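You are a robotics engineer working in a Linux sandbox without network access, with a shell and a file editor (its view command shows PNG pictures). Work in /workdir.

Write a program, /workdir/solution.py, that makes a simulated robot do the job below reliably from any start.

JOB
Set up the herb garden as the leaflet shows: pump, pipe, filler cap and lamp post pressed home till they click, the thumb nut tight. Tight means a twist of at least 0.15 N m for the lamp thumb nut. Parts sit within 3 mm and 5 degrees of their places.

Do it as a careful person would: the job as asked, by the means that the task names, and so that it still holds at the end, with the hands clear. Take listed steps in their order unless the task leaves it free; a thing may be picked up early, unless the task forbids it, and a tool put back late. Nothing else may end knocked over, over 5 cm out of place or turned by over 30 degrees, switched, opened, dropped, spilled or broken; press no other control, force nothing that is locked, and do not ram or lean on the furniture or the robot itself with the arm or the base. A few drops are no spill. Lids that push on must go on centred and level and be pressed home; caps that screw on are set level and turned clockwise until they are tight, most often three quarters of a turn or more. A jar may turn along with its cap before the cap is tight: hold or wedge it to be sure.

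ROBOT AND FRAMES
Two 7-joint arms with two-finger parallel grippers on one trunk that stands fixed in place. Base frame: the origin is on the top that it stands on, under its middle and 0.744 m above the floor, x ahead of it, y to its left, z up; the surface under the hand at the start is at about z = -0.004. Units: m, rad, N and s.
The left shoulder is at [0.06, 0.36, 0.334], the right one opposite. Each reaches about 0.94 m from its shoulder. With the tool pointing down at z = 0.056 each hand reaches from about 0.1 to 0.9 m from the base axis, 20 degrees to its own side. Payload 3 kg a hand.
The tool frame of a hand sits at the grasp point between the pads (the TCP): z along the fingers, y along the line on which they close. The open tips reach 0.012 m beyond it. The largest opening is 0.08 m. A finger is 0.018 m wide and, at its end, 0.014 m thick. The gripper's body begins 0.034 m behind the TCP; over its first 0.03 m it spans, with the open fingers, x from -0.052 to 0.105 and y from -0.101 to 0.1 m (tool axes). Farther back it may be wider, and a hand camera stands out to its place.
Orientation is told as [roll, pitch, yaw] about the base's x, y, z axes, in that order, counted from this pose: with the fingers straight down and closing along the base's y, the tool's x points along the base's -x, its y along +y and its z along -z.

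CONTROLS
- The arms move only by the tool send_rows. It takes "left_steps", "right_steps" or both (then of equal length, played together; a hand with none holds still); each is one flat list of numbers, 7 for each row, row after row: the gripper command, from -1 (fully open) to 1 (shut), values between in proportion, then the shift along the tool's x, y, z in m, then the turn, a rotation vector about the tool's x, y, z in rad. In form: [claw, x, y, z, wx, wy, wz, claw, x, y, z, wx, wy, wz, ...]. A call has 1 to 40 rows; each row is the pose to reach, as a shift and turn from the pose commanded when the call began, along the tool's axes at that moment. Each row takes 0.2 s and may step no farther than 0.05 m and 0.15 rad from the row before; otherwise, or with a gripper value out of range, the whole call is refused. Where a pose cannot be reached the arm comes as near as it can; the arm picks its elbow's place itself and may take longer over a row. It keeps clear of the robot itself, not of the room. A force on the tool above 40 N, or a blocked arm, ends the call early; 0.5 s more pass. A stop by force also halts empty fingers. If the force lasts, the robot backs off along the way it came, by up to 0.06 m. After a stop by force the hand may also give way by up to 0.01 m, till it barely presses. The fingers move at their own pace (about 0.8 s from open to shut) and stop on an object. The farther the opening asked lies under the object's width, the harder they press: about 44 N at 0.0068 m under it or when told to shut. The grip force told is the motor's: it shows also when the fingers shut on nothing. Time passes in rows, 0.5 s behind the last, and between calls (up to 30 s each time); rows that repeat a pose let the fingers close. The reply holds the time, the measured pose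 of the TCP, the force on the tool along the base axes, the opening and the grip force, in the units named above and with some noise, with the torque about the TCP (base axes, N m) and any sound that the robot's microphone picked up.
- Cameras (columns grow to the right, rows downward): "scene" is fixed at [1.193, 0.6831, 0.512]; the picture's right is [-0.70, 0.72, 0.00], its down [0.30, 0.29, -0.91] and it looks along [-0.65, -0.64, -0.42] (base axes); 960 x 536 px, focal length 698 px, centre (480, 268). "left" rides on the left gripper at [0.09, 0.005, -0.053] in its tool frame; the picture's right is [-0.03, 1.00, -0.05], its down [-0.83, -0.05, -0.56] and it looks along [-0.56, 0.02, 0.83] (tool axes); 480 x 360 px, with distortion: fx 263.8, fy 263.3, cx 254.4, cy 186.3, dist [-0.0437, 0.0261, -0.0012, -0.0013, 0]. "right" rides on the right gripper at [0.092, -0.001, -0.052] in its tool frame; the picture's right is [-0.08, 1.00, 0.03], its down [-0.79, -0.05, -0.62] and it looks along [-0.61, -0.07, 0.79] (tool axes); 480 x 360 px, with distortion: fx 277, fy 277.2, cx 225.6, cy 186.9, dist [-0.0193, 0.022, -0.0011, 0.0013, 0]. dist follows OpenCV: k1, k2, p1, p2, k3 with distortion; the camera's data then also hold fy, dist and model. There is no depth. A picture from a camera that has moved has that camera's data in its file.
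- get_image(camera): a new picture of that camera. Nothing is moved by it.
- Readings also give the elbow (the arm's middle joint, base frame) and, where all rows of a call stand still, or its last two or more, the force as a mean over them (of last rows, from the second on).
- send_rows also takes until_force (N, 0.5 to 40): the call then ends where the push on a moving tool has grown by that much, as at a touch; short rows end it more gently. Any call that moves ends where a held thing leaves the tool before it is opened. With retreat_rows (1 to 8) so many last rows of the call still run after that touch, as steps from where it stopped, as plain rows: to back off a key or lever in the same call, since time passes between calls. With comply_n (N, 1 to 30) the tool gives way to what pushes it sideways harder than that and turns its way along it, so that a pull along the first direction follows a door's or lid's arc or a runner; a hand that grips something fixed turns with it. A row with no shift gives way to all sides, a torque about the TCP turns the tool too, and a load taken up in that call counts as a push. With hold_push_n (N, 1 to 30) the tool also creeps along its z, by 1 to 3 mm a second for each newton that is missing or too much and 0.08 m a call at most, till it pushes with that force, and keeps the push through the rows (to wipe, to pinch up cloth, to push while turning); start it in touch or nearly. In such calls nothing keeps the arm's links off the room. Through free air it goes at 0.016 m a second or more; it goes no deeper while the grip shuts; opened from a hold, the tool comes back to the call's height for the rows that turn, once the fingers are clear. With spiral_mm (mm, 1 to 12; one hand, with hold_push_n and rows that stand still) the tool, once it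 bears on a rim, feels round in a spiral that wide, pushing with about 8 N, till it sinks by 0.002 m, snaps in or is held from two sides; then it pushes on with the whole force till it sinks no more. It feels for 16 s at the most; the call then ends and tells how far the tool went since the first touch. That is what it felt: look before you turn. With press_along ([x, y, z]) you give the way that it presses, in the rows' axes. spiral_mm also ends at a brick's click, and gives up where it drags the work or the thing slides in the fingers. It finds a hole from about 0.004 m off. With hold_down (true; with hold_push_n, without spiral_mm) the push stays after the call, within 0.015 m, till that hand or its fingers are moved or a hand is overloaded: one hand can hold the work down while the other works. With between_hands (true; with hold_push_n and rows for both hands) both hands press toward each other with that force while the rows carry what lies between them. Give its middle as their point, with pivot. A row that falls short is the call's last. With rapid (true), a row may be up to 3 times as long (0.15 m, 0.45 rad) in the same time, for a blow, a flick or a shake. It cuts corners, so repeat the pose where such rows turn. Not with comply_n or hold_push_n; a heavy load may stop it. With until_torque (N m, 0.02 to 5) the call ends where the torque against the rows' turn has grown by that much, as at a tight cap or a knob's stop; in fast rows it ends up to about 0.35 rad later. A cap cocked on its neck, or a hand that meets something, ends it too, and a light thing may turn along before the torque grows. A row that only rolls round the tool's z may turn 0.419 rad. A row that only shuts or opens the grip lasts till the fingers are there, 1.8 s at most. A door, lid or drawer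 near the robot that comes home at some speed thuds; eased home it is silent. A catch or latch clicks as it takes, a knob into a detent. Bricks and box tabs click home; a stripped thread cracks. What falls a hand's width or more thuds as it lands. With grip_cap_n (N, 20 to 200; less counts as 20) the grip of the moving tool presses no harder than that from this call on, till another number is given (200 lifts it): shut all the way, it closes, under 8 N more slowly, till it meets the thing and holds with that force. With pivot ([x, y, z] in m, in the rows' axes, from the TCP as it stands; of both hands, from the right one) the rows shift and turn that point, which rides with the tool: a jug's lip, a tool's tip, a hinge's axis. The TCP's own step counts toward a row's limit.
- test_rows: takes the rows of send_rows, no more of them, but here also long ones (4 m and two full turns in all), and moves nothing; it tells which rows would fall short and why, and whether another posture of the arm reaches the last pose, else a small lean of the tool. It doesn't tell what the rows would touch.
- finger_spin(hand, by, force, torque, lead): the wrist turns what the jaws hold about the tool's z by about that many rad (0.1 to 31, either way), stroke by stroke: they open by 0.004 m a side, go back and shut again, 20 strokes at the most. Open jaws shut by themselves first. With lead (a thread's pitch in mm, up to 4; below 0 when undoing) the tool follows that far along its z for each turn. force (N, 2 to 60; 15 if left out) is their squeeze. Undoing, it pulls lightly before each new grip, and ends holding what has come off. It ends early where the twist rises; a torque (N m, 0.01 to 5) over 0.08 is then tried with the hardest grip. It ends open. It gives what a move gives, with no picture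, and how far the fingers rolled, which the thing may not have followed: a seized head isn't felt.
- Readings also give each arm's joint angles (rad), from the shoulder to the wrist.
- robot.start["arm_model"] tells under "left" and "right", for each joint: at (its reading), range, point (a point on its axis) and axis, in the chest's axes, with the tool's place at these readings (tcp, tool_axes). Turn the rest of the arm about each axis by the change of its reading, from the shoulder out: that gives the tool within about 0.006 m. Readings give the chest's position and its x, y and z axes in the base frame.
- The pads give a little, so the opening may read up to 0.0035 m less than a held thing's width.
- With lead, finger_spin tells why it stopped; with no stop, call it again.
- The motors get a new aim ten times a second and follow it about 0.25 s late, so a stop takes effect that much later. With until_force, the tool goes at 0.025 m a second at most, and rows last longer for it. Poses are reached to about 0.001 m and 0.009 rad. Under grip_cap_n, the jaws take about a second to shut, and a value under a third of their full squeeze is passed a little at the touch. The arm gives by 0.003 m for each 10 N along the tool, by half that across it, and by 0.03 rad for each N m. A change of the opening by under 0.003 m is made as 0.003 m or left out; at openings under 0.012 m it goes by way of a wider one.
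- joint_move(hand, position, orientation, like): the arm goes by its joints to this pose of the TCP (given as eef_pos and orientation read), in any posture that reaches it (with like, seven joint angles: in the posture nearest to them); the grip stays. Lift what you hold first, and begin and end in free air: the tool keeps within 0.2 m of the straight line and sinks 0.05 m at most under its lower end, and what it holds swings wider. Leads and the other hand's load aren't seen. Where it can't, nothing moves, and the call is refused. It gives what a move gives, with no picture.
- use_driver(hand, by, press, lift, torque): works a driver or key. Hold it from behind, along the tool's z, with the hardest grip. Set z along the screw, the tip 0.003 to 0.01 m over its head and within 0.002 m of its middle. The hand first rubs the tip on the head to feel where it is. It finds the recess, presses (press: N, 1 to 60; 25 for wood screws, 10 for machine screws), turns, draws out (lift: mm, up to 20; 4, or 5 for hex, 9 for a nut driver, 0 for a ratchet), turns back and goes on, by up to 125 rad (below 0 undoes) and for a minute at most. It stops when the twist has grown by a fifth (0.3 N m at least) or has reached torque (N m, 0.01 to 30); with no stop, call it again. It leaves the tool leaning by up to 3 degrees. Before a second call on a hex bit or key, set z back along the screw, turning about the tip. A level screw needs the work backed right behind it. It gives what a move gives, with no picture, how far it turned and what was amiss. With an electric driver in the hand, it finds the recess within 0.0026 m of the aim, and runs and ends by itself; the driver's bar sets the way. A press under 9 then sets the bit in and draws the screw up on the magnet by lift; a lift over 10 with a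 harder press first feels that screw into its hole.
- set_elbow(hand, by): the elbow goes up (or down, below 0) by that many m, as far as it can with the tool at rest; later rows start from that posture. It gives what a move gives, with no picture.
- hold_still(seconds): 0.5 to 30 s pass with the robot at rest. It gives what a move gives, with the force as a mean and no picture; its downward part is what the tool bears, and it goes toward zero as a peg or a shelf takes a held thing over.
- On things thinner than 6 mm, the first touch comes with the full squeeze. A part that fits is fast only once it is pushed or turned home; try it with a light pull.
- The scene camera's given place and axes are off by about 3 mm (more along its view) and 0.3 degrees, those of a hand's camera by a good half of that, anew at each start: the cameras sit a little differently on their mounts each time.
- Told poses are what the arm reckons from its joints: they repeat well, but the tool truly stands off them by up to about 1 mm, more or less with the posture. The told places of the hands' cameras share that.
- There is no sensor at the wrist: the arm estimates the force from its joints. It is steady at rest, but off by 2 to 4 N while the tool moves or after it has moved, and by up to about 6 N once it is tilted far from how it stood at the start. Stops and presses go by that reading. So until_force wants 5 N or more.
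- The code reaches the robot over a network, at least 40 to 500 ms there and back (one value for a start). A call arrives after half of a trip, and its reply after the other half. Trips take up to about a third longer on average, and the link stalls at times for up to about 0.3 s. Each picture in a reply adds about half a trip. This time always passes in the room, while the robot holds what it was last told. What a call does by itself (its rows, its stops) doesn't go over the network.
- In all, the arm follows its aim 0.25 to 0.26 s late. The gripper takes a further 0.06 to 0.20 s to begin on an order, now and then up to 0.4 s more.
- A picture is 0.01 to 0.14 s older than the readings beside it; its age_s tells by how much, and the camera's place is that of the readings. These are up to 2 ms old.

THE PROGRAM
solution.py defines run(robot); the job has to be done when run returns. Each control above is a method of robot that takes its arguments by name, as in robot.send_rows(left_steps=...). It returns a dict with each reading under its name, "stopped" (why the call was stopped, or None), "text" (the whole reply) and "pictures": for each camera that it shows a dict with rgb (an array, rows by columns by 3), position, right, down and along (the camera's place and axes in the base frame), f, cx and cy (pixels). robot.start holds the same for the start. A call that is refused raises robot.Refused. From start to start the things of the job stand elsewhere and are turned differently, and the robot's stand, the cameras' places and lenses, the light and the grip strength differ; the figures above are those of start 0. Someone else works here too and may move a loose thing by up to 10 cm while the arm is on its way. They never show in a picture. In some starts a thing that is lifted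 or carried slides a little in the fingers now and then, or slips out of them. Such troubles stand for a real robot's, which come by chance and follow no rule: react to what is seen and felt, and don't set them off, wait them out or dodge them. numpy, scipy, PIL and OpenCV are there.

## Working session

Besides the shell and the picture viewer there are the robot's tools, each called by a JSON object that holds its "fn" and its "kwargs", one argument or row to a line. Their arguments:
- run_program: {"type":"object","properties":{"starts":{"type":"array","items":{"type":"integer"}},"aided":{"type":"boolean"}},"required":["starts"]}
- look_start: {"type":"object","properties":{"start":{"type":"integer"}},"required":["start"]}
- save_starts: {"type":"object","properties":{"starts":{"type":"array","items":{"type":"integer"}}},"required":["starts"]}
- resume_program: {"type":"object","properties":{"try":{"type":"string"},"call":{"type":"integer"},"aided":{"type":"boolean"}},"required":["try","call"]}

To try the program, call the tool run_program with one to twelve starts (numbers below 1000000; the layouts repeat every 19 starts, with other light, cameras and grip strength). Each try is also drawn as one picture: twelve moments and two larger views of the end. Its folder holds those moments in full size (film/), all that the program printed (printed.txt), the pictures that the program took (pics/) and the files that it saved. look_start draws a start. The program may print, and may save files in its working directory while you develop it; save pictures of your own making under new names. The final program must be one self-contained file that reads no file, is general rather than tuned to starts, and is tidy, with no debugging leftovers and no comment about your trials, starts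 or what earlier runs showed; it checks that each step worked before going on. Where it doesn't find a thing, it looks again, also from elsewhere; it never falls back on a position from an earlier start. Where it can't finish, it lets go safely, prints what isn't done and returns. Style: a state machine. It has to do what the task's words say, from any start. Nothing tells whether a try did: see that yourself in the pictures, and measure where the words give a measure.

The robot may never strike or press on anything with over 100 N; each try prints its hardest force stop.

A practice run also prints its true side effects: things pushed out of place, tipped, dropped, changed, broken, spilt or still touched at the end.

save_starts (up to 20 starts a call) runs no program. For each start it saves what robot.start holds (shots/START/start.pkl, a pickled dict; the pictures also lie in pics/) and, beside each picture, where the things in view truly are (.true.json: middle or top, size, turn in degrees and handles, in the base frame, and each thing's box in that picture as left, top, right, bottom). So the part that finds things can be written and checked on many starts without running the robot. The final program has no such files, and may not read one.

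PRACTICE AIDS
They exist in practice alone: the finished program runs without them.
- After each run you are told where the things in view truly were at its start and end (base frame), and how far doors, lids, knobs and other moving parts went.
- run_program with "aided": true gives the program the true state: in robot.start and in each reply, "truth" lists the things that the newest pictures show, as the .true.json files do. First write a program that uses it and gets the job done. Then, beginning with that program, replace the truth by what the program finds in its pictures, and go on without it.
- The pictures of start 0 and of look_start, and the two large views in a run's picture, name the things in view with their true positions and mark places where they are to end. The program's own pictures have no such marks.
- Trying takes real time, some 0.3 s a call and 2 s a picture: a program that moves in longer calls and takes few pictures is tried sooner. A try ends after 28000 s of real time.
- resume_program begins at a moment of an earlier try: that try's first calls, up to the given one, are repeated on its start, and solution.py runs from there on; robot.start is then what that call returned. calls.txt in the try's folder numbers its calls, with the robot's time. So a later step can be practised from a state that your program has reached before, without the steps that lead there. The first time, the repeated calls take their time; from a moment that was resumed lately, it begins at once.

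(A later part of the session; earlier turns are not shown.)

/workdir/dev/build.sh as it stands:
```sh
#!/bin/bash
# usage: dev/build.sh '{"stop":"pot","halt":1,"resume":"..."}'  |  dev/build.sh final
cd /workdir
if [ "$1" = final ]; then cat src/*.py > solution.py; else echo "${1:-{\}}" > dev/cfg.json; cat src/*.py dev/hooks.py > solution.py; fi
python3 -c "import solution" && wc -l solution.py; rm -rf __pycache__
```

```bash
cd /workdir && cat src/c_vision.py src/d_bench.py
```

```text
# --------------------------------------------------------------------------
# Pictures and model fitting
# --------------------------------------------------------------------------

class View:
    """A picture with its camera, its colour gradients and the things that block it."""

    def __init__(self, picture):
        self.rgb = np.ascontiguousarray(picture["rgb"], np.uint8)
        self.pose = camera_pose(picture)
        self.focal = np.array([picture["f"], picture.get("fy", picture["f"])], float)
        self.centre = np.array([picture["cx"], picture["cy"]], float)
        self.dist = np.array(picture.get("dist", np.zeros(5)), float)
        self.tool, self.blockers = None, []
        self.white = np.ones(3, np.float32)
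        self._colours = {}
        self.smooth = cv2.GaussianBlur(self.rgb.astype(np.float32), (0, 0), 0.7)
        self.gx = cv2.Scharr(self.smooth, cv2.CV_32F, 1, 0) / 32
        self.gy = cv2.Scharr(self.smooth, cv2.CV_32F, 0, 1) / 32

    def project(self, points):
        local = self.pose.into(points)
        depth = np.maximum(local[..., 2], 1e-3)
        x, y = np.clip(local[..., 0] / depth, -2, 2), np.clip(local[..., 1] / depth, -2, 2)
        k1, k2, p1, p2, k3 = self.dist
        r2 = x * x + y * y
        radial = 1 + np.minimum(r2, 2) * (k1 + np.minimum(r2, 2) * (k2 + np.minimum(r2, 2) * k3))
        u = x * radial + 2 * p1 * x * y + p2 * (r2 + 2 * x * x)
        v = y * radial + p1 * (r2 + 2 * y * y) + 2 * p2 * x * y
        return np.stack([u, v], -1) * self.focal + self.centre

    def inside(self, pixels, border=3):
        rows, columns = self.rgb.shape[:2]
        return ((pixels >= border) & (pixels <= (columns - 1 - border, rows - 1 - border))).all(-1)

    def sees(self, points, owner=None, others=()):
        """Which points are in the picture and not behind something."""
        seen = self.inside(self.project(points))
        eye = self.pose.p
        for thing in ([owner] if owner else []) + self.blockers + list(others):
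            if not seen.any():
                break
            bears_them = owner and (thing is owner or thing.kind in OPENINGS and not owner.shape.solids)
            seen[seen] = ~thing.hides(eye, points[seen], -0.3 if bears_them else 0.8)
        return seen

    def unblocked(self):
        """A mask of the pixels that the hand and its load leave free."""
        mask = np.zeros(self.rgb.shape[:2], np.float32)
        mask[4:-4, 4:-4] = 1
        for blocker in self.blockers:
            for u, v in self.project(blocker.skin()):
                cv2.circle(mask, (int(u), int(v)), 11, 0, -1)
        return mask

    def edges_of(self, thing, others=()):
        """The thing's visible edge samples: model points, pixels and unit normals."""
        local, tangents = thing.shape.outline(thing.into(self.pose.p))
        seen = self.sees(thing.out(local), thing, others)
        local, tangents = local[seen], tangents[seen]
        pixels = self.project(thing.out(local))
        along = unit(self.project(thing.out(local + 0.1 * tangents)) - pixels)
        return local, pixels, np.c_[-along[:, 1], along[:, 0]]

    def edge_profile(self, pixels, normals, offsets):
        """Strength of the edges that run square to the normals, at offsets along them."""
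        where = pixels[:, None] + offsets[None, :, None] * normals[:, None]
        gx, gy = sample(self.gx, where), sample(self.gy, where)
        nx, ny = normals[:, None, :1], normals[:, None, 1:]
        across = ((gx * nx + gy * ny) ** 2).mean(-1)
        along = ((gy * nx - gx * ny) ** 2).mean(-1)
        return np.sqrt(across), ramp(across / (across + along + 1e-6), 0.75, 0.93)

    def match_edges(self, pixels, normals, reach):
        """The offset of the best edge along each normal, and the trust in it."""
        step = 0.5
        offsets = np.arange(-reach - step, reach + 1.1 * step, step)
        strength, aligned = self.edge_profile(pixels, normals, offsets)
        before, here, after = strength[:, :-2], strength[:, 1:-1], strength[:, 2:]
        merit = ((here >= before) & (here > after)) * aligned[:, 1:-1] * here / (here + 14.0)
        best = (merit * np.exp(-0.5 * (offsets[1:-1] / reach) ** 2)).argmax(1)
        at = np.arange(len(pixels)), best
        bend = np.minimum(before[at] - 2 * here[at] + after[at], -1e-6)
        fine = np.clip(0.5 * (before[at] - after[at]) / bend, -0.5, 0.5)
        return offsets[1:-1][best] + step * fine, merit[at] * (here[at] > 1.5)

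    def contrast(self, pixels, normals):
        """How much the picture differs between the two sides of an edge."""
        one, other = sample(self.smooth, np.stack([pixels + 3 * normals, pixels - 3 * normals]))
        return np.abs(one - other).mean(-1)

    def colour(self, name):
        """How well each pixel fits a named colour, from 0 to 1."""
        if name not in self._colours:
            raw = cv2.GaussianBlur(self.rgb, (0, 0), 1.0).astype(np.float32) / 255
            rgb = raw / self.white
            rgb += ramp(raw, 0.95, 0.99) * (rgb.max(-1, keepdims=True) - rgb)  # burnt-out channels
            hue, saturation, value = cv2.split(cv2.cvtColor(rgb, cv2.COLOR_RGB2HSV))
            (centre, spread), (s0, s1), (v0, v1) = COLOURS[name]
            fit = ramp(np.abs(wrap(hue - centre, 360)), spread + 12, spread)
            fit *= ramp(saturation, s0 - 0.1, s0) * ramp(saturation, s1 + 0.12, s1)
            fit *= ramp(value, v0 - 0.12, v0) * ramp(value, v1 + 0.12, v1)
            self._colours[name] = fit.astype(np.float32)
        return self._colours[name]


def camera_pose(picture):
    u, _, vt = np.linalg.svd(np.array([picture["right"], picture["down"], picture["along"]]).T)
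    return Pose(picture["position"], u @ vt)


def sample(image, where):
    return cv2.remap(image, where.astype(np.float32), None, cv2.INTER_LINEAR,
                     borderMode=cv2.BORDER_REPLICATE)


def fit(thing, views, spread, reach=6 * MM, others=(), holder=None, coloured=False):
    """Moves a thing till its edges lie on those in the views.

    spread: how far it may be off along and about the axes, and in size.
    holder: the tool that holds it, whose axes count then.
    """
    frame = holder or Pose(thing.pose.p if thing.fitted else thing.middle)
    stiffness = 1 / np.maximum(np.array(spread, float), 1e-7) ** 2
    state, moved = np.zeros(7), thing
    for stage in range(7):
        rows, gaps, trusts, widths = [], [], [], []
        for view in views:
            local, pixels, normals = view.edges_of(moved, others)
            if len(local) < 4:
                continue
            points = moved.out(local)
            width = max(2.0, reach * 0.62 ** stage * view.focal[0] / norm(points.mean(0) - view.pose.p))
            gap, trust = view.match_edges(pixels, normals, width)
            slope = np.stack([((view.project(points + 1e-5 * axis) - pixels) * normals).sum(1)
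                              for axis in frame.R.T], 1) * 1e5
            arm = frame.into(points) - state[:3]
            stretch = (slope * ((points - moved.pose.p) @ frame.R)).sum(1)
            rows.append(np.c_[slope, np.cross(arm, slope), stretch])
            gaps.append(gap)
            trusts.append(trust)
            widths.append(np.full(len(gap), width))
        if not rows:
            break
        rows, gaps, trusts, widths = map(np.concatenate, (rows, gaps, trusts, widths))
        step = np.zeros(7)
        for tightness in (1.5, 3, 4):
            weight = trusts / (1 + (tightness * (gaps - rows @ step) / widths) ** 2)
            step = np.linalg.solve(rows.T @ (rows * weight[:, None]) + np.diag(stiffness),
                                   rows.T @ (weight * gaps) - stiffness * state)
        state += step
        moved = thing.at(thing.pose.turned(rot(frame.R @ state[3:6]), frame.p)
                         .shifted(frame.R @ state[:3]))
        moved.size = thing.size * (1 + state[6])
    moved.score = evidence(moved, views, others, coloured)
    return moved


def best_fit(guesses, *how, **options):
    return max((fit(guess, *how, **options) for guess in guesses), key=lambda thing: thing.score)


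def evidence(thing, views, others=(), coloured=True):
    """How well the views bear out a thing's edges and colours, from 0 to 1."""
    body, tip, colours = [np.zeros(6)], [np.full(4, 0.35)], []
    for view in views:
        local, pixels, normals = view.edges_of(thing, others)
        if len(pixels):
            gap, trust = view.match_edges(pixels, normals, 2.0)
            at_tip = local[:, 2] > thing.shape.tip
            body.append((ramp(trust, 0.05, 0.35) * np.exp(-0.5 * (gap / 1.1) ** 2))[~at_tip])
            tip.append(ramp(view.contrast(pixels, normals), 4, 18)[at_tip])
        for name, local in thing.shape.spots * coloured:
            spots = thing.out(local)
            spots = spots[view.sees(spots, thing, others)]
            if len(spots):
                colours.append(sample(view.colour(name), view.project(spots)[None])[0])
    colour = np.concatenate(colours).mean() if colours else 1 - 0.5 * coloured
    share = 0.35 * (thing.shape.tip < math.inf)
    edge = (1 - share) * np.concatenate(body).mean() + share * np.concatenate(tip).mean()
    return float(edge * ramp(colour, 0.05, 0.7))


def resting(kind, rest, size, x, y, ground, yaw):
    """A thing on the ground with its middle over x, y."""
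    thing = Thing(kind, Pose(R=rot(EZ * yaw) @ rest), size)
    return thing.at(thing.pose.shifted((x, y, ground) - np.r_[thing.middle[:2], thing.foot]))


class Plan:
    """The views merged into maps of level slices, in which resting parts are searched."""

    CELL = 1.5 * MM
    SLICE = 4 * MM

    def __init__(self, views, low, high):
        self.views, self.low = views, np.array(low, float)
        self.cells = tuple(8 * fft.next_fast_len(int(n / 8) + 1)
                           for n in (np.array(high) - self.low) / self.CELL)
        self._spectra = {}
        self._masks = [view.unblocked() for view in views]

    def _slice(self, feature, level):
        """The mean over the views of a colour's fit, or of the edges' doubled direction."""
        nx, ny = self.cells
        xs, ys = (self.low[i] + (np.arange(-1, n // 8 + 1) * 8 + 3.5) * self.CELL
                  for i, n in enumerate(self.cells))
        grid = np.stack(np.meshgrid(xs, ys, [level * self.SLICE], indexing="ij"), -1)[:, :, 0]
        total, count = np.zeros((nx, ny), np.complex64), np.full((nx, ny), 0.4, np.float32)
        for view, mask in zip(self.views, self._masks):
            where = cv2.resize(view.project(grid).astype(np.float32), None, fx=8, fy=8)[8:-8, 8:-8]
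            valid = sample(mask, where)
            j, i, w, h = cv2.boundingRect((valid > 0).astype(np.uint8))
            if min(w, h) < 4:
                continue
            window = np.s_[i:i + h, j:j + w]
            if feature == "edge":
                image = cv2.GaussianBlur(sample(view.rgb, where[window]).astype(np.float32), (0, 0), 1.0)
                gx, gy = cv2.Scharr(image, -1, 0, 1) / 32, cv2.Scharr(image, -1, 1, 0) / 32
                mean = np.full((1, 3), 1 / 3, np.float32)
                xx, yy, xy = (cv2.transform(a, mean) for a in (gx * gx, gy * gy, gx * gy))
                value = (xx - yy + 2j * xy) / (xx + yy + 25)
            else:
                value = sample(view.colour(feature), where[window])
            total[window] += value * valid[window]
            count[window] += valid[window]
        return total / count

    def _spectrum(self, feature, level, stride):
        key = feature, level, stride
        if key not in self._spectra:
            nx, ny = self.cells
            field = self._slice(feature, level).reshape(nx // stride, stride, ny // stride, stride)
            self._spectra[key] = fft.fft2(field.mean((1, 3)))
        return self._spectra[key]

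    def _response(self, marks, turn, stride):
        """The mean of the maps under weighted marks, for every place of the turned pattern."""
        shape = tuple(n // stride for n in self.cells)
        total, count = 0, 0
        for feature, points, weights in marks:
            cells = np.round((points @ turn.T)[:, :2] / (self.CELL * stride)).astype(int) % shape
            levels = np.round(points[:, 2] / self.SLICE).astype(int)
            for level in np.unique(levels):
                here = levels == level
                if here.mean() < 0.15:
                    continue
                pattern = np.zeros(shape, np.complex64)
                np.add.at(pattern, tuple(cells[here].T), weights[here])
                total = total + self._spectrum(feature, level, stride) * fft.fft2(pattern).conj()
                count += here.sum()
        return np.maximum(fft.ifft2(total).real / count, 0) if count else np.ones(shape)

    def search(self, kind, rest, size, ground, wanted):
        """The likeliest places of a part that rests in the given way."""
        model = resting(kind, rest, size, 0, 0, ground, 0)
        eye = model.into([0, 0, 0.45])
        local, tangents = model.shape.outline(eye)
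        tangents = tangents @ model.pose.R.T
        keep = ~model.shape.hides(eye, local, -0.1) & (np.abs(tangents[:, 2]) < 0.6)
        points, tangents = model.out(local[keep]), tangents[keep]
        normals = -np.exp(2j * np.arctan2(tangents[:, 1], tangents[:, 0]))
        spots = [(name, model.out(p[~model.shape.hides(eye, p, -0.1)])) for name, p in model.shape.spots]
        spots = [(name, p, np.ones(len(p))) for name, p in spots if len(p)]
        radius = np.hypot(points[:, 0], points[:, 1]).max()
        stride = 2 if radius > 0.06 else 1
        period = SYMMETRY.get(kind, 0) if abs(rest[2, 2]) > 0.9 else 2 * math.pi
        steps = max(1, int(period * radius / (3.5 * MM * stride)))
        best, best_yaw = 0, 0
        for yaw in np.arange(steps) * period / steps:
            turn = rot(EZ * yaw)
            score = self._response([("edge", points, normals * np.exp(2j * yaw))], turn, stride)
            score *= self._response(spots, turn, stride) ** 2
            best_yaw = np.where(score > best, yaw, best_yaw)
            best = np.maximum(score, best)
        self._spectra = {key: value for key, value in self._spectra.items() if key[0] == "edge"}
        best = np.ascontiguousarray(best, np.float32)
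        found = []
        for _ in range(wanted):
            i, j = np.unravel_index(best.argmax(), best.shape)
            x, y = self.low + (np.array([i, j]) * stride + (stride - 1) / 2) * self.CELL
            thing = model.at(Pose((x, y, 0), rot(EZ * best_yaw[i, j])) @ model.pose)
            thing.score = float(best[i, j])
            found.append(thing)
            cv2.circle(best, (int(j), int(i)), 8, 0, -1)
        return found


# --------------------------------------------------------------------------
# The bench: where everything is
# --------------------------------------------------------------------------

KIT = {"tank": 1, "leaflet": 1, "deck": 1, "lamp": 1, "post": 1, "pump": 1, "pipe": 1,
       "pot": 4, "plug": 4, "dome": 4, "cap": 1, "gauge": 1, "nut": 1, "stand": 1}
WORK_AREA = (0.12, -0.72), (0.92, 0.70)
TRAY_FLOOR, TRAY_RIM = 4 * MM, 10 * MM


def believed(kind, score):
    """Long edges can match by chance. The glossy pipe has weak ones, but a colour of its own."""
    return score > {"tank": 0.48, "deck": 0.45, "pipe": 0.22}.get(kind, 0.36)


def overlap(a, b):
    """Whether two things claim the same room."""
    if {a.kind, b.kind} == {"gauge", "stand"}:
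        return False
    for one, other in ((a, b), (b, a)):
        core = 0.7 * one.skin()[::len(one.shape.skin) // 40 + 1] + 0.3 * one.middle
        local = other.into(core)
        inside = [(local @ normals.T < offsets + 2).all(1) for normals, offsets in other.shape.solids]
        if np.any(inside, 0).mean() > 0.2:
            return True
    return False


def find_tank_and_deck(plan):
    """The deck tells the kit's size, and the tank the table's height."""
    def best(kind, sizes, spread):
        guesses = [thing for size in sizes for ground in (-0.014, -0.004, 0.006)
                   for thing in plan.search(kind, UPRIGHT, size, ground, 1)]
        guesses.sort(key=lambda thing: -thing.score)
        return best_fit(guesses[:4], plan.views, [.01, .01, .01, 0, 0, .1, spread], coloured=True)

    deck = best("deck", (0.91, 0.955, 1.0, 1.045, 1.09), 0.03)
    tank = best("tank", [deck.size], 0)
    if min(deck.score, tank.score) < 0.5:
        raise Trouble("the tank and the deck are not to be seen")
    return tank, deck


class Bench:
    """The kit's size, the table's height, the trays and all things found so far."""

    def __init__(self):
        self.size, self.table = None, None
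        self.things = []
        self.rims, self.tray_spots = np.zeros((0, 3)), np.zeros((0, 2))

    def all(self, kind, fitted=None):
        return [t for t in self.things if t.kind == kind and fitted in (None, t.fitted)]

    def missing(self, held=()):
        sure = [thing.kind for thing in self.things if not thing.doubted]
        return collections.Counter(KIT) - collections.Counter([*sure, *held])

    def besides(self, thing):
        return [t for t in self.things if t is not thing and not t.doubted]

    def set_up(self, tank, deck):
        self.size, self.table = deck.size, tank.pose.p[2]
        self.things = [tank, deck]
        self.note_openings(tank)

    def note_openings(self, thing):
        for kind, place in OPENINGS.get(thing.kind, ()):
            self.things.append(Thing(kind, Pose(thing.out(place), thing.pose.R), thing.size))
            self.things[-1].fitted = True

    def settle(self, thing, views, others, height=2 * MM):
        """Fits a thing that rests somewhere; one that lies may also slope."""
        lean = 0.02 if thing.pose.tilt > 0.05 else 0
        reach = 15 * MM if thing.kind == "leaflet" else 5 * MM
        return fit(thing, views, [.01, .01, height, lean, lean, .1, 0], reach, others, coloured=True)

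    def likeliest_rest(self, thing, views, others):
        """Tries the other ways and heights in which a thing could rest on the same spot."""
        def merit(guess):
            on_narrow_side = guess.kind in SYMMETRY and abs(guess.pose.R[2, 0]) > 0.7
            return guess.score + 0.03 * (guess is thing) - 0.05 * on_narrow_side

        def best(guesses):
            return max([thing] + [self.settle(guess, views, others) for guess in guesses], key=merit)

        if thing.kind in RESTS:
            x, y = thing.middle[:2]
            level = thing.pose.R[:, 0 if abs(thing.pose.R[2, 2]) > 0.7 else 2]
            yaws = math.atan2(level[1], level[0]) + np.arange(4) * math.pi / 2
            thing = best(resting(thing.kind, rest, self.size, x, y, thing.foot, yaw)
                         for rest in RESTS[thing.kind]
                         for yaw in (yaws if thing.kind == "pump" else yaws[1::2]))
        if thing.score < 0.6:
            thing = best(thing.at(thing.pose.shifted(EZ * (self.table + level - thing.foot)))
                         for level in (0, TRAY_FLOOR, TRAY_RIM))
        return thing

    def doubt(self, views):
        """Marks the loose things that these views should show but do not."""
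        for thing in self.things:
            if thing.fitted or thing.kind == "leaflet":
                continue
            others = self.besides(thing)
            probe = thing.skin()[::len(thing.shape.skin) // 30 + 1]
            showing = [view for view in views if norm(view.pose.p - thing.middle) < 0.45
                       and view.sees(probe, None, others).mean() > 0.7]
            if showing:
                credit = 1 if thing.kind in SYMMETRY else 1.4  # a round thing hardly matches by chance
                thing.doubted = not (believed(thing.kind, evidence(thing, showing, others))
                                     or believed(thing.kind, credit * self.settle(thing, showing, others).score))

    def search(self, plan, held=()):
        """Looks for what is missing; each find takes the place of a doubted thing."""
        known, finds = self.besides(None), []
        for kind, count in self.missing(held).items():
            size = 1.0 if kind == "leaflet" else self.size
            ground = self.table + (0 if kind in ("leaflet", "tank") else TRAY_FLOOR / 2)
            for rest in RESTS.get(kind, [UPRIGHT]):
                for guess in plan.search(kind, rest, size, ground, KIT[kind] + 2):
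                    if guess.score > 0.05 and not any(overlap(guess, thing) for thing in known):
                        finds.append(self.settle(guess, plan.views, known))
        for find in sorted(finds, key=lambda thing: -thing.score):
            known = self.besides(None)
            if not self.missing(held)[find.kind] or any(overlap(find, thing) for thing in known):
                continue
            find = self.likeliest_rest(find, plan.views, known)
            if believed(find.kind, find.score):
                stale = [thing for thing in self.all(find.kind) if thing.doubted]
                if stale:
                    thing = min(stale, key=lambda t: norm(t.middle - find.middle))
                    self.move(thing, find.pose)
                else:
                    self.things.append(find)

    def move(self, thing, pose):
        """Notes a thing's new pose; the tank carries the fitted parts along."""
        change = pose @ thing.pose.inv()
        for rider in self.things:
            if rider.fitted and thing.kind == "tank":
                rider.pose = change @ rider.pose
        thing.pose, thing.doubted = pose, False

    def trace_trays(self, views):
        """Finds the trays where grey meets the table's warm colour. Their rims run on behind the parts."""
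        loose = [thing for thing in self.things if thing.kind not in ("tank", "leaflet") and not thing.fitted]
        floors = self.table + TRAY_FLOOR, self.all("deck")[0].foot, np.median([thing.foot for thing in loose])
        self.table = np.median(floors) - TRAY_FLOOR
        cell = 2 * MM
        xs, ys = (np.arange(low, high, cell) for low, high in zip(*WORK_AREA))
        grid = np.stack(np.meshgrid(xs, ys, [self.table + TRAY_RIM], indexing="ij"), -1)[:, :, 0]
        votes = np.zeros(grid.shape[:2], np.float32)
        for view in views:
            red, _, blue = cv2.split(view.rgb.astype(np.float32) / view.white)
            vote = 1 - 2 * ramp((red - blue) / (red + blue + 20), 0.03, 0.13)
            for thing in self.things:
                hull = cv2.convexHull(view.project(thing.skin()).astype(np.int32))
                cv2.fillConvexPoly(vote, hull, 0)
                cv2.polylines(vote, [hull], True, 0, 7)
            votes += sample(vote * view.unblocked(), view.project(grid))
        grey, wood = (cv2.morphologyEx((sign * votes > 0.5).astype(np.uint8), cv2.MORPH_OPEN, np.ones((2, 2)))
                      for sign in (1, -1))
        to_wood, to_edge = (cell * cv2.distanceTransform(mask, cv2.DIST_L2, 3) for mask in (1 - wood, grey))
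        covered, outlines = grey.copy(), np.zeros_like(grey)
        for thing in loose:
            footprint = ((thing.skin()[:, :2] - WORK_AREA[0]) / cell)[:, ::-1].astype(np.int32)
            cv2.polylines(covered, [cv2.convexHull(footprint)], True, 1, 12)
        count, labels = cv2.connectedComponents(covered * (1 - wood), connectivity=4)
        for label in range(1, count):
            cells = np.argwhere((labels == label) & (grey > 0))[:, ::-1].astype(np.int32)
            if len(cells) * cell ** 2 > 0.002:
                centre, sides, angle = cv2.minAreaRect(cells)
                corners = cv2.boxPoints((centre, np.subtract(sides, 2).tolist(), angle))
                cv2.polylines(outlines, [corners.round().astype(np.int32)], True, 1, 2)
        self.rims = grid[np.where(np.abs(votes) > 0.5, (grey > 0) & (to_wood < 7 * MM), outlines > 0)]
        central = np.abs(grid[..., :2] - (0.53, 0)) < (0.2, 0.5)
        inner = ((to_wood > 35 * MM) & (to_edge > 4 * MM) & central.all(-1))[::6, ::6]
        self.tray_spots = grid[::6, ::6][inner][:, :2]

    def free_spots(self, nearest):
        """The roomiest spots on the trays, given a search tree of the obstacles."""
        chosen = []
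        for spot in self.tray_spots[np.argsort(-nearest.query(self.tray_spots)[0])]:
            if len(chosen) < 16 and all(norm(spot - other) > 0.04 for other in chosen):
                chosen.append(spot)
        return chosen

    def obstacles(self, *without):
        """The highest points of everything on the bench, a few mm apart."""
        points = np.vstack([t.skin() for t in self.things if t not in without] + [self.rims])
        points = points[np.argsort(-points[:, 2])]
        _, highest = np.unique(np.round(points[:, :2] / (3 * MM)) @ (1, 1e4), return_index=True)
        return points[highest]
```

```bash
cd /workdir && cat src/e_arm.py src/f_grips.py; cat dev/hooks.py
```

```text
# --------------------------------------------------------------------------
# One arm
# --------------------------------------------------------------------------

WIDE_OPEN = 0.08
TIPS = 12 * MM
AMPLE = 30 * MM
UPPER_ARM, FOREARM, WRIST_OFFSET, WRIST_TO_TOOL = 0.3266, 0.3928, 0.088, 0.21


def room(tool, opening, points, load=None, closing=False):
    """How far each piece of the hand, its load or the way of its closing fingers stays from the points."""
    half = opening / MM / 2
    inner = 0 if closing else half
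    boxes = list(HAND_BOXES)
    for thick, end in ((15, TIPS / MM), (22, -6), (27, -15)):
        boxes += [((-10, inner, -36), (10, half + thick, end)), ((-10, -half - thick, -36), (10, -inner, end))]
    boxes = np.array(boxes) * MM
    if load:
        boxes = np.vstack([boxes, [[load.skin().min(0), load.skin().max(0)]]])
    local = tool.into(points[np.abs(points[:, :2] - tool.p[:2]).max(1) < 0.24]).astype(np.float32)
    gaps = np.full(len(boxes), AMPLE)
    for index, (low, high) in enumerate(boxes):
        near = local[local[:, 2] < high[2] + AMPLE]
        gap = np.maximum(np.maximum(low - near, near - high), 0)
        if not load and high[2] == TIPS:
            gap[:, 2] *= 3  # the tips feel their way down, so they need less room below
        gaps[index] = math.sqrt((gap ** 2).sum(1).min(initial=AMPLE ** 2))
    return gaps


def eased(steps):
    """Shares of a way of so many full steps, with a gentle start and end."""
    count = int(steps) + 3
    speeds = np.minimum(np.minimum(np.arange(1, count + 1), np.arange(count, 0, -1)), 3)
    return np.cumsum(speeds) / speeds.sum()


class Arm:
    """Moves, grips and looks with one hand. Its load is a thing placed in the tool frame."""

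    def __init__(self, robot, side):
        self.robot, self.side = robot, side
        self.sign = 1 if side == "left" else -1
        self.shoulder = np.array([0.06, 0.36 * self.sign, 0.334])
        self.home = Pose((0.44, 0.58 * self.sign, 0.31), downward(0))
        self.claw, self.load = -1.0, None
        self.snaps, self.clicks = 0, 0  # catches heard to take, and those less the ones heard to pop
        self.read(robot.start)
        self.aim, self.aim_trust = self.pose, 1
        self.mount = self.pose.inv() @ camera_pose(robot.start["pictures"][side])
        self.true_mount, self.white = self.mount, np.ones(3, np.float32)

    def read(self, reply):
        key = self.side + "_"
        axes = Rotation.from_euler("xyz", reply[key + "orientation"]).as_matrix() @ FINGERS_DOWN
        self.pose = Pose(reply[key + "eef_pos"], axes)
        self.width, self.squeeze = reply[key + "gripper_width"], reply[key + "grip_force"]
        self.force = np.array(reply[key + "contact_force"])
        heard = str(reply.get("heard"))
        self.snaps += heard.count("snap")
        self.clicks += heard.count("snap") - heard.count("pop")
        self.reading = reply
        return reply

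    # Seeing

    def picture(self):
        return self.robot.get_image(camera=self.side)["pictures"][self.side]

    def view(self, picture):
        view = View(picture)
        tool = view.pose @ self.mount.inv()
        view.pose, view.white = tool @ self.true_mount, self.white
        view.tool = tool
        view.blockers = [Thing("fingers", tool, 1, fingers_shape(self.width))]
        if self.load:
            view.blockers.append(self.load.at(tool @ self.load.pose))
        return view

    def look(self):
        return self.view(self.picture())

    def calibrate(self, pictures):
        """Finds the camera's true place and its white from the open fingers in the pictures."""
        view = View({**pictures[0], "rgb": np.mean([picture["rgb"] for picture in pictures], 0)})
        view.pose = self.mount
        shape, fits = fingers_shape(WIDE_OPEN), []
        shape.solids = []
        for offset in sorted(itertools.product(np.linspace(-5, 5, 5) * MM, repeat=3), key=norm):
            fits.append(fit(Thing("fingers", Pose(offset), 1, shape), [view], [.003] * 3 + [0] * 4, 3 * MM))
            if len(fits) >= 7 and max(f.score for f in fits) > 0.72:
                break
        fingers = max(fits, key=lambda f: f.score)
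        if fingers.score > 0.55:
            spots = fingers.out(np.vstack([points for _, points in shape.spots]))
            white = np.median(sample(view.rgb.astype(np.float32), view.project(spots)[None])[0], 0)
            self.true_mount, self.white = self.mount.shifted(-fingers.pose.p), white / white.mean()

    def calibrate_tilt(self, tank, pictures):
        """Tilts the camera about the fingers till two pictures from opposite sides agree on the tank."""
        views = [self.view(picture) for picture in pictures]
        first, second = (fit(tank, [view], [.003, .003, 0, 0, 0, .02, 0], 3 * MM) for view in views)
        error = (first.pose.p - second.pose.p) / 2 @ views[0].tool.R
        if min(first.score, second.score) > 0.6 and norm(error) < 3.5 * MM:
            rim = views[0].tool.into(tank.out(EZ * RIM))
            self.true_mount = self.true_mount.turned(between(rim + error, rim), np.zeros(3))

    # Reach

    def polar(self, tool):
        """Bearing, radius, height, lean (two numbers) and the wrist's twist from its middle."""
        x, y, _ = tool.p - self.shoulder
        bearing = math.atan2(y, x)
        axes = rot(-EZ * bearing) @ tool.R
        lean = between(-EZ, axes[:, 2])
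        twist = wrap(Pose(R=lean.T @ axes).yaw + self.sign * math.pi / 4)
        return np.r_[bearing, math.hypot(x, y), tool.p[2], rotvec(lean)[:2], twist]

    def from_polar(self, polar):
        bearing, radius, height, lean_x, lean_y, twist = polar
        turn = rot(EZ * bearing)
        place = self.shoulder * (1, 1, 0) + turn @ (radius, 0, height)
        return Pose(place, turn @ rot((lean_x, lean_y, 0)) @ downward(twist - self.sign * math.pi / 4))

    def forearm(self, tool):
        """The forearm with the elbow up: z from the wrist to the elbow, y to the side where it bulges."""
        flange, along = tool.back(WRIST_TO_TOOL).p, tool.R[:, 2]
        hinge = unit(np.cross(along, (flange - self.shoulder) * (1, 1, 0)))
        wrist = flange - WRIST_OFFSET * np.cross(hinge, along)
        stretch, inward = norm(self.shoulder - wrist), unit(self.shoulder - wrist)
        rise = math.acos(min((FOREARM ** 2 + stretch ** 2 - UPPER_ARM ** 2) / (2 * FOREARM * stretch), 1))
        side = unit(np.cross(EZ, inward))
        upward = rot(-side * rise) @ inward
        return Pose(wrist, np.c_[np.cross(side, upward), side, upward])

    def forearm_room(self, tool, points):
        forearm = self.forearm(tool)
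        x, y, z = forearm.into(points[points[:, 2] > forearm.p[2] - 0.1]).T
        radial, sideways = np.hypot(x, np.minimum(z, 0)) - 0.065, np.maximum(y - 0.135, -0.065 - y)
        return np.hypot(np.maximum(radial, 0), np.maximum(sideways, 0)).min(initial=AMPLE)

    def strain(self, tool, obstacles):
        """The cost of a pose that is near the arm's limits, near the other arm or tight for the forearm."""
        stretch, twist = norm(self.forearm(tool).p - self.shoulder), abs(self.polar(tool)[5])
        across, gap = -self.sign * tool.p[1], self.forearm_room(tool, obstacles)
        if not 0.16 < stretch < 0.712 or twist > 2.8 or across > 0.32 or gap < 5 * MM:
            return math.inf
        return (6 * ramp(stretch, 0.24, 0.16) ** 2 + 4 * ramp(stretch, 0.66, 0.712) ** 2
                + 3 * ramp(twist, 2.3, 2.8) ** 2 + 0.1 * twist + 2 * max(stretch - 0.4, 0)
                + 10 * ramp(across, 0.12, 0.32) + 10 * ramp(gap, AMPLE, 0))

    def reaches(self, *poses):
        start, end = self.polar(self.aim), self.polar(poses[0])
        way = [self.from_polar(start + share * (end - start)) for share in np.linspace(0.2, 1, 5)]
        reply = self.robot.test_rows(**self.rows(way + list(poses[1:])))
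        return "every row is in reach" in reply["text"]

    # Moving

    def rows(self, poses):
        numbers, turn = [], np.zeros(3)
        for pose in poses:
            step = self.aim.inv() @ pose
            short = rotvec(step.R)
            turn = min((short, short - 2 * math.pi * unit(short)), key=lambda way: norm(way - turn))
            numbers += [float(number) for number in (self.claw, *step.p, *turn)]
        return {self.side + "_steps": numbers}

    def send(self, poses, **options):
        """Plays rows and keeps track of the commanded pose, from which the next ones count."""
        reply = self.read(self.robot.send_rows(**self.rows(poses), **options))
        if reply["stopped"] or "hold_push_n" in options or norm(poses[-1].p - self.pose.p) > 3 * MM:
            self.aim, self.aim_trust = self.pose, 0
        elif poses[-1] is not self.aim:
            self.aim_trust = min(self.aim_trust + 1, 4)
            self.aim = poses[-1].towards(self.pose, 0 if "until_force" in options else 1 / self.aim_trust)
        if self.load and (self.width < 3 * MM or self.squeeze < 0.5):
            kind, self.load = self.load.kind, None
            raise Trouble(f"the {kind} has slipped out")
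        return reply

    def follow(self, poses):
        """Moves through free air."""
        for first in range(0, len(poses), 40):
            part = poses[first:first + 40]
            stopped = self.send(part, rapid=True)["stopped"]
            if stopped or norm(self.pose.p - part[-1].p) > 0.012:
                raise Trouble(f"the {self.side} hand fell short: {stopped or 'out of reach'}")

    def move(self, goal):
        """Goes straight to a pose."""
        steps = max(norm(goal.p - self.aim.p) / 0.04, self.aim.angle_to(goal) / 0.15)
        self.follow([self.aim.towards(goal, share) for share in eased(steps)])

    def rise(self, height):
        self.move(self.aim.shifted(EZ * height))

    def draw_back(self):
        """Leaves the work, toward the shoulder if the arm is too stretched for the straight way."""
        try:
            self.move(self.aim.shifted(EZ * 0.07) if self.load else self.aim.back(0.07))
        except Trouble:
            self.move(self.aim.shifted(0.04 * EZ + 0.04 * unit(self.shoulder - self.aim.p)))

    def travel(self, goal, obstacles):
        """Goes up, across at a height that is clear of the obstacles, and down to a pose."""
        self.lift_elbow()
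        start, end = self.polar(self.aim), self.polar(goal)
        up, over = start.copy(), end.copy()
        for height in max(start[2], end[2]) + np.arange(0, 0.4, 0.015):
            up[2] = over[2] = height
            way = map(self.from_polar, np.linspace(up, over, 2 * int(self.length(up, over)) + 2))
            if all(min(*room(tool, self.width, obstacles, self.load), self.forearm_room(tool, obstacles)) > 0.02
                   for tool in way):
                break
        legs = [(a, b) for a, b in ((start, up), (up, over), (over, end)) if self.length(a, b) > 0.01]
        self.follow([self.from_polar(a + share * (b - a)) for a, b in legs
                     for share in eased(self.length(a, b))] or [goal])

    def lift_elbow(self):
        highest = self.forearm(self.pose).out(EZ * FOREARM)[2]
        sag = float(highest - self.reading[self.side + "_elbow"][2])
        if sag > 0.03 and self.pose.R[2, 2] < -0.95:
            self.read(self.robot.set_elbow(hand=self.side, by=sag))
            self.aim_trust = 0

    def length(self, a, b):
        """The rows that it takes from one polar pose to another."""
        change = b - a
        way = norm((change[0] * max(a[1], b[1]), change[1], change[2]))
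        turn = norm((change[3], change[4], change[0] + change[5]))
        return max(way / 0.08, turn / 0.3) * (1.4 if self.load else 1)

    def feel(self, goal, step=4 * MM, force=6):
        """Goes straight toward a pose and tells whether it touched something on the way."""
        count = min(int(norm(goal.p - self.aim.p) / step) + 1, 40)
        way = [self.aim.towards(goal, (row + 1) / count) for row in range(count)]
        stopped = self.send(way, until_force=force)["stopped"]
        if stopped and "force" not in stopped:
            raise Trouble(f"the {self.side} hand was stopped: {stopped}")
        return bool(stopped)

    def press(self, force):
        """Pushes straight down with a force, and eases off again."""
        self.feel(self.pose.shifted(-EZ * (force / 2 + 10) * MM), 1 * MM, force)

    def bear_down(self, force):
        """Keeps pushing down with a force, feeling round a little, till it sinks no more."""
        down = [float(number) for number in -self.pose.R[2]]
        self.send([self.aim] * 5, hold_push_n=force, spiral_mm=1, press_along=down)
        self.relax()

    def relax(self):
        """Makes the measured pose the commanded one."""
        place, turn, joints = (self.reading[f"{self.side}_{key}"] for key in ("eef_pos", "orientation", "joint angles"))
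        self.aim, self.aim_trust = self.pose, 4
        try:
            self.read(self.robot.joint_move(hand=self.side, position=place, orientation=turn, like=joints))
        except self.robot.Refused:
            self.aim_trust = 0

    # Gripping

    def set_opening(self, opening):
        """Takes effect with the next move."""
        self.claw = 1 - 2 * min(opening, WIDE_OPEN) / WIDE_OPEN

    def shut(self, force, opening=0.0):
        self.set_opening(opening)
        self.send([self.aim] * 2, grip_cap_n=force)

    def screw(self, angle, torque):
        """Turns what is between the fingers, and tells whether the torque was reached."""
        self.load = None
        reply = self.read(self.robot.finger_spin(hand=self.side, by=angle, torque=torque,
                                                 lead=math.copysign(THREAD_PITCH, angle)))
        self.set_opening(self.width)
        self.relax()
        return "torque asked" in (reply["stopped"] or "")

    def let_go(self, extra=9 * MM):
        self.set_opening(self.width + extra)
        self.load = None
        self.send([self.aim] * 2)


# --------------------------------------------------------------------------
# Grips
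# --------------------------------------------------------------------------

Grip = collections.namedtuple("Grip", "pose width style cost")
Choice = collections.namedtuple("Choice", "cost arm grip tool opening use")

# From above: where the fingertips come (x, y, z), and the width across x and across y.
# None: it cannot be taken that way. A single width: it is round there.
TOP_HOLDS = {
    "pump": ((0, 0, PUMP_TOP + 0.3), 9.2), "pipe": ((0, 0, 29), 11.6),
    "deck": ((0, 17.3, 10), (None, 9.5)), "pot": ((0, 0, 43.6), 37.8),
    "plug": ((0, 0, 48.5), 25.8), "dome": ((0, 0, 17), 47.2),
    "cap": ((0, 0, 11.5), 34.2), "gauge": ((0, 0, 62.5), 24.4),
    "post": ((0, 0, SHOULDER + 1), (14.3, 12.2)), "lamp": ((0, -30, 3), (24.4, None)),
    "nut": ((0, 0, 3), 27.6),
}

# From the side: the heights at which the fingers may close, the best first, with the widths there.
SIDE_HOLDS = {
    "pump": [(17, (44.8, 36.8))],
    "pipe": [(6, 19.2), (30, 11.6)],
    "post": [(z, (22.4, 16.3)) for z in (90, 110, 70, 130, 50, 143, 30, 10, 158)] + [(178, (14.3, 12.2))],
}

PITCHES = (0, 0.25, -0.25, 0.5, -0.5)
GENTLE, FIRM = 20, 200
SQUEEZE = collections.defaultdict(lambda: FIRM, pot=GENTLE, dome=GENTLE, gauge=GENTLE)
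SPONGE_PINCH = 7 * MM
# How much the fingers open to let go. The sponge can cling to a pad till its pot strips it off.
RELEASE = collections.defaultdict(lambda: 6.5 * MM, plug=28 * MM)


def spins(width):
    """The turns about a part's z that the fingers may have, each with the width then."""
    if np.isscalar(width):
        return [(angle, width) for angle in np.arange(24) * math.pi / 12]
    return [(k * math.pi / 2, width[1 - k % 2]) for k in range(4) if width[1 - k % 2]]


def top_grips(part, pitches):
    tips, widths = TOP_HOLDS[part.kind]
    for (spin, width), pitch in itertools.product(spins(widths), pitches):
        if part.kind == "lamp" and math.sin(spin) > 0:
            continue  # its bar would blind the camera
        lift = TIPS * math.cos(pitch) + 9 * MM * abs(math.sin(pitch))
        place = np.array(tips) * part.size * MM + EZ * lift
        yield Grip(Pose(place, downward(spin, pitch)), width * part.size * MM, "top", 8 * abs(pitch))


def side_grips(part, pitches):
    """Grips on a lying part. With the camera toward its foot, the other hand can take its top."""
    scale, down = part.size * MM, -part.pose.R[2]
    across = unit(np.cross(EZ, down))
    for rank, (height, widths) in enumerate(SIDE_HOLDS.get(part.kind, ())):
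        closing, width, flat = across, widths, not np.isscalar(widths)
        if flat:
            closing, width = across.round(), widths[np.abs(across).argmax()]
        free_top = TOP_HOLDS[part.kind][0][2] - height > 20
        for sign, pitch in itertools.product((1, -1), pitches):
            for pose, cost in depths(part, EZ * height * scale, sign * closing, pitch, -4 * MM * flat):
                yield Grip(pose, width * scale, "side" if sign > 0 and free_top else "other", cost + rank / 2)
    length = part.shape.bounds[1, 2] * scale
    if length < 0.066:
        for sign, aside, pitch in itertools.product((1, -1), (0, -4 * MM, 4 * MM, -7 * MM, 7 * MM), pitches):
            for pose, cost in depths(part, EZ * length / 2 + aside * across, sign * EZ, pitch, -2 * MM):
                yield Grip(pose, length, "other", cost + 3 + abs(aside) / MM)


def depths(part, centre, closing, pitch, least):
    """A grip at several depths, with their costs. The tips come at least so far under its centre."""
    camera = unit(np.cross(closing, -part.pose.R[2]))
    centred = Pose(centre, np.c_[camera, closing, np.cross(camera, closing)] @ rot(EY * pitch))
    tips = TIPS * math.cos(pitch) + 9 * MM * abs(math.sin(pitch))
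    least += 6 * MM * abs(pitch)
    deepest = min(part.pose.out(centre)[2] - part.foot - 1 * MM, tips)
    for under in np.arange(deepest, least, -max(1 * MM, (deepest - least) / 10)):
        yield (centred.shifted(part.pose.R[2] * (tips - under)),
               8 * abs(pitch) + 20 * ramp(under - least, 8 * MM, 0) ** 2)


def lowest_of_hand(tool):
    boxes = np.array(HAND_BOXES) * MM * tool.R[2]
    return tool.p[2] + boxes.min(1).sum(1).min()


def crowding(tool, opening, obstacles, closing=False):
    """The cost of a pose that leaves the hand little room."""
    gaps = room(tool, opening, obstacles, closing=closing)
    if gaps.min() < 0.5 * MM or gaps[:len(HAND_BOXES)].min() < 2 * MM:
        return math.inf
    return 5 * (ramp(gaps, 8 * MM, 0) ** 2).sum()


def seated_poses(kind, seat):
    """All poses in which a part looks the same in its seat."""
    period = SYMMETRY.get(kind, math.pi / 12)
    return [seat @ Pose(R=rot(EZ * angle)) for angle in np.arange(0, 6.2, period)]




# ======================= development hooks (not in the final file) =======================
import sys as _sys, types as _types, pickle as _pickle, os as _os, time as _time, json as _json, traceback as _tb
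_G=globals()
class _P(_pickle.Pickler):
    def persistent_id(s,o):
        if isinstance(o,_Robot): return ('robot',)
        if isinstance(o,Shape):
            for k,v in SHAPES.items():
                if v is o: return ('shape',k)
        if isinstance(o,Step): return ('step',o.kind)
        if isinstance(o,State): return ('state',o.value)
        if isinstance(o,type) and _G.get(o.__name__) is o: return ('cls',o.__name__)
class _U(_pickle.Unpickler):
    def persistent_load(s,i):
        return {'robot':lambda:s.robot,'shape':lambda:SHAPES[i[1]],'step':lambda:[t for t in STEPS if t.kind==i[1]][0],'state':lambda:State(i[1]),'cls':lambda:_G[i[1]]}[i[0]]()
_L=[None,0]
def _log(*a):
    if _L[0]: print(*a,file=_L[0],flush=True)
def _f(v,k=1,d=1): return '('+','.join(f'{x*k:.{d}f}' for x in v)+')'
class _Robot:
    def __init__(s,r): s._r=r; s.start=r.start; s.Refused=r.Refused; s.n=0; s.clock=r.start.get('clock',0); s.truth=None
    def __getattr__(s,name):
        fn=getattr(s._r,name)
        def call(**kw):
            s.n+=1; r=fn(**kw); s.clock=r.get('clock',s.clock); s.truth=r.get('truth',s.truth)
            if name=='get_image':
                _log(f'  {s.n} look',kw['camera'])
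                if 'truth' in r: print(_json.dumps([s.n,r['truth']],default=str),file=open('truth.jsonl','a'))
                return r
            side=kw.get('hand') or ('left' if 'left_steps' in kw else 'right')
            opt={k:v for k,v in kw.items() if not k.endswith('steps') and k not in('rapid','press_along','hand','position','orientation','like')}
            extra=[l for l in r['text'].split('\n') if not l.startswith(('clock','left_','right_','chest','left joints','right joints','truth','stops so far'))]
            if name=='test_rows':
                if 'every row' not in r['text']: _log(f'  {s.n} test',r['text'][:160])
                return r
            _log(f"  {s.n} t{s.clock:.0f} {side[0].upper()}{'' if name=='send_rows' else name} n{len(kw.get(side+'_steps',[]))//7} {opt or ''} p{_f(r[side+'_eef_pos'],1e3)} F{_f(r[side+'_contact_force'],1,0)} w{r[side+'_gripper_width']*1e3:.1f} g{r[side+'_grip_force']:.2g}",*(['>>']+extra if extra else []))
            return r
        return call
def _overlay(thing,views,others,name):
    ims=[]
    for v in views[-2:]:
        im=cv2.resize(v.rgb,None,fx=2,fy=2,interpolation=cv2.INTER_CUBIC)
        for q in v.edges_of(thing,others)[1]: cv2.circle(im,tuple(np.round(((q+.5)*2-.5)*4).astype(int).tolist()),4,(255,0,255),-1,cv2.LINE_AA,2)
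        cv2.putText(im,f'{name} {thing.score:.2f}',(5,25),0,.8,(0,255,0),2); ims.append(im)
    cv2.imwrite(f'ov/{name}.jpg',ims[-1][...,::-1])
def _hook(robot):
    fit0=fit
    def fit_(thing,views,spread,reach=6*MM,others=(),holder=None,**kw):
        r=fit0(thing,views,spread,reach,others,holder,**kw)
        st=[f.name for f in _tb.extract_stack()]
        if not ({'search','find_tank_and_deck','calibrate','doubt','likeliest_rest','best_fit'}&set(st) and 'calibrate_tilt' not in st) and not (st[-2]=='measure_load' and reach>7*MM and r.score<_L[1]+.12):
            if reach<7*MM: _L[1]=r.score
            fr=holder or Pose(thing.pose.p if thing.fitted else thing.middle); ch=r.pose@thing.pose.inv()
            _log(f'    fit {st[-2].replace("<genexpr>","host")} {thing.kind} s{r.score:.2f} d{_f((ch.out(fr.p)-fr.p)@fr.R,1e3)} a{_f(rotvec(ch.R)@fr.R,57.3)} -> p{_f(r.pose.p,1e3)} tilt{r.pose.tilt*57.3:.1f}')
            _overlay(r,views,others,f'{robot.n:04d}_{thing.kind}'+('b' if reach>7*MM else ''))
        return r
    _G['fit']=fit_
    best0=best_fit
    def best_(guesses,views,spread,reach=6*MM,others=(),**kw):
        r=best0(guesses,views,spread,reach,others,**kw)
        _log(f'    fit best {r.kind} s{r.score:.2f} d{_f(r.pose.p-np.mean([g.pose.p for g in guesses],0),1e3)} -> p{_f(r.pose.p,1e3)} tilt{r.pose.tilt*57.3:.1f}'); _overlay(r,views,others,f'{robot.n:04d}_{r.kind}')
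        return r
    _G['best_fit']=best_
def run(robot):
    robot=_Robot(robot); _L[0]=open('log.txt','w'); _os.makedirs('ov',exist_ok=True); _os.makedirs('st',exist_ok=True); _hook(robot)
    cfg=_json.load(open('/workdir/dev/cfg.json'))
    if robot.clock>0:
        u=_U(open(cfg['resume'],'rb')); u.robot=robot; job=u.load(); robot.n=int(_os.path.basename(cfg['resume'])[:4])
        for a in job.arms: a.__dict__.setdefault('snaps',0); a.__dict__.setdefault('clicks',0); a.read({**robot.start,'heard':None})
        job.__dict__.setdefault('failures',[]); job.__dict__.setdefault('cleared',[])
    else: job=Job(robot)
    t0=_time.time()
    for s in State:
        if hasattr(job,s.value):
            def wrap_(s=s,fn=getattr(Job,s.value)):
                def go(job):
                    kind=job.step.kind if job.todo else '-'
                    if s is State.CHOOSE and kind==cfg.get('stop'): return State.END
                    if s is State.RECOVER and cfg.get('halt'):
                        cfg['halt']-=1
                        if not cfg['halt']: return State.END
                    _P(open(f'st/{robot.n:04d}_{s.value}_{kind}.pkl','wb')).dump(job)
                    _log(f'{s.value.upper()} {kind} call {robot.n} t{robot.clock:.0f} wall{_time.time()-t0:.0f}')
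                    if s is State.GRASP:
                        c=job.choice; tool=job.part.pose@c.grip.pose; _log(f'    choice {c.arm.side} cost{c.cost:.1f} {c.use.value} w{c.grip.width*1e3:.1f} open{c.opening*1e3:.0f} gc{c.grip.cost:.1f} tool{_f(tool.p,1e3)} polar{_f(c.arm.polar(tool),1,2)}')
                    if s is State.INSERT: _log(f'    seated{_f(job.seated.p,1e3)} polar{_f(job.arm.polar(job.seated),1,2)} seat{_f(job.seat(job.host).p,1e3)}')
                    try: nxt=fn(job)
                    except (Trouble,robot.Refused) as e: _log('!! TROUBLE',e); raise
                    if s is State.SURVEY: _log(f'    size {job.bench.size:.3f} table {job.bench.table*1e3:.1f} missing {dict(job.bench.missing())}',*[_f(a.true_mount.p-a.mount.p,1e3)+_f(rotvec(a.mount.R.T@a.true_mount.R),57.3,2) for a in job.arms])
                    return nxt
                return go
            setattr(Job,s.value,wrap_())
    job.run()
    _P(open(f'st/{robot.n:04d}_end.pkl','wb')).dump(job)
```

```bash
cd /workdir && dev/build.sh '{"halt":4}' && rm -rf tmp/src_032 && cp -r src tmp/src_032
```

```text
2018 solution.py
```

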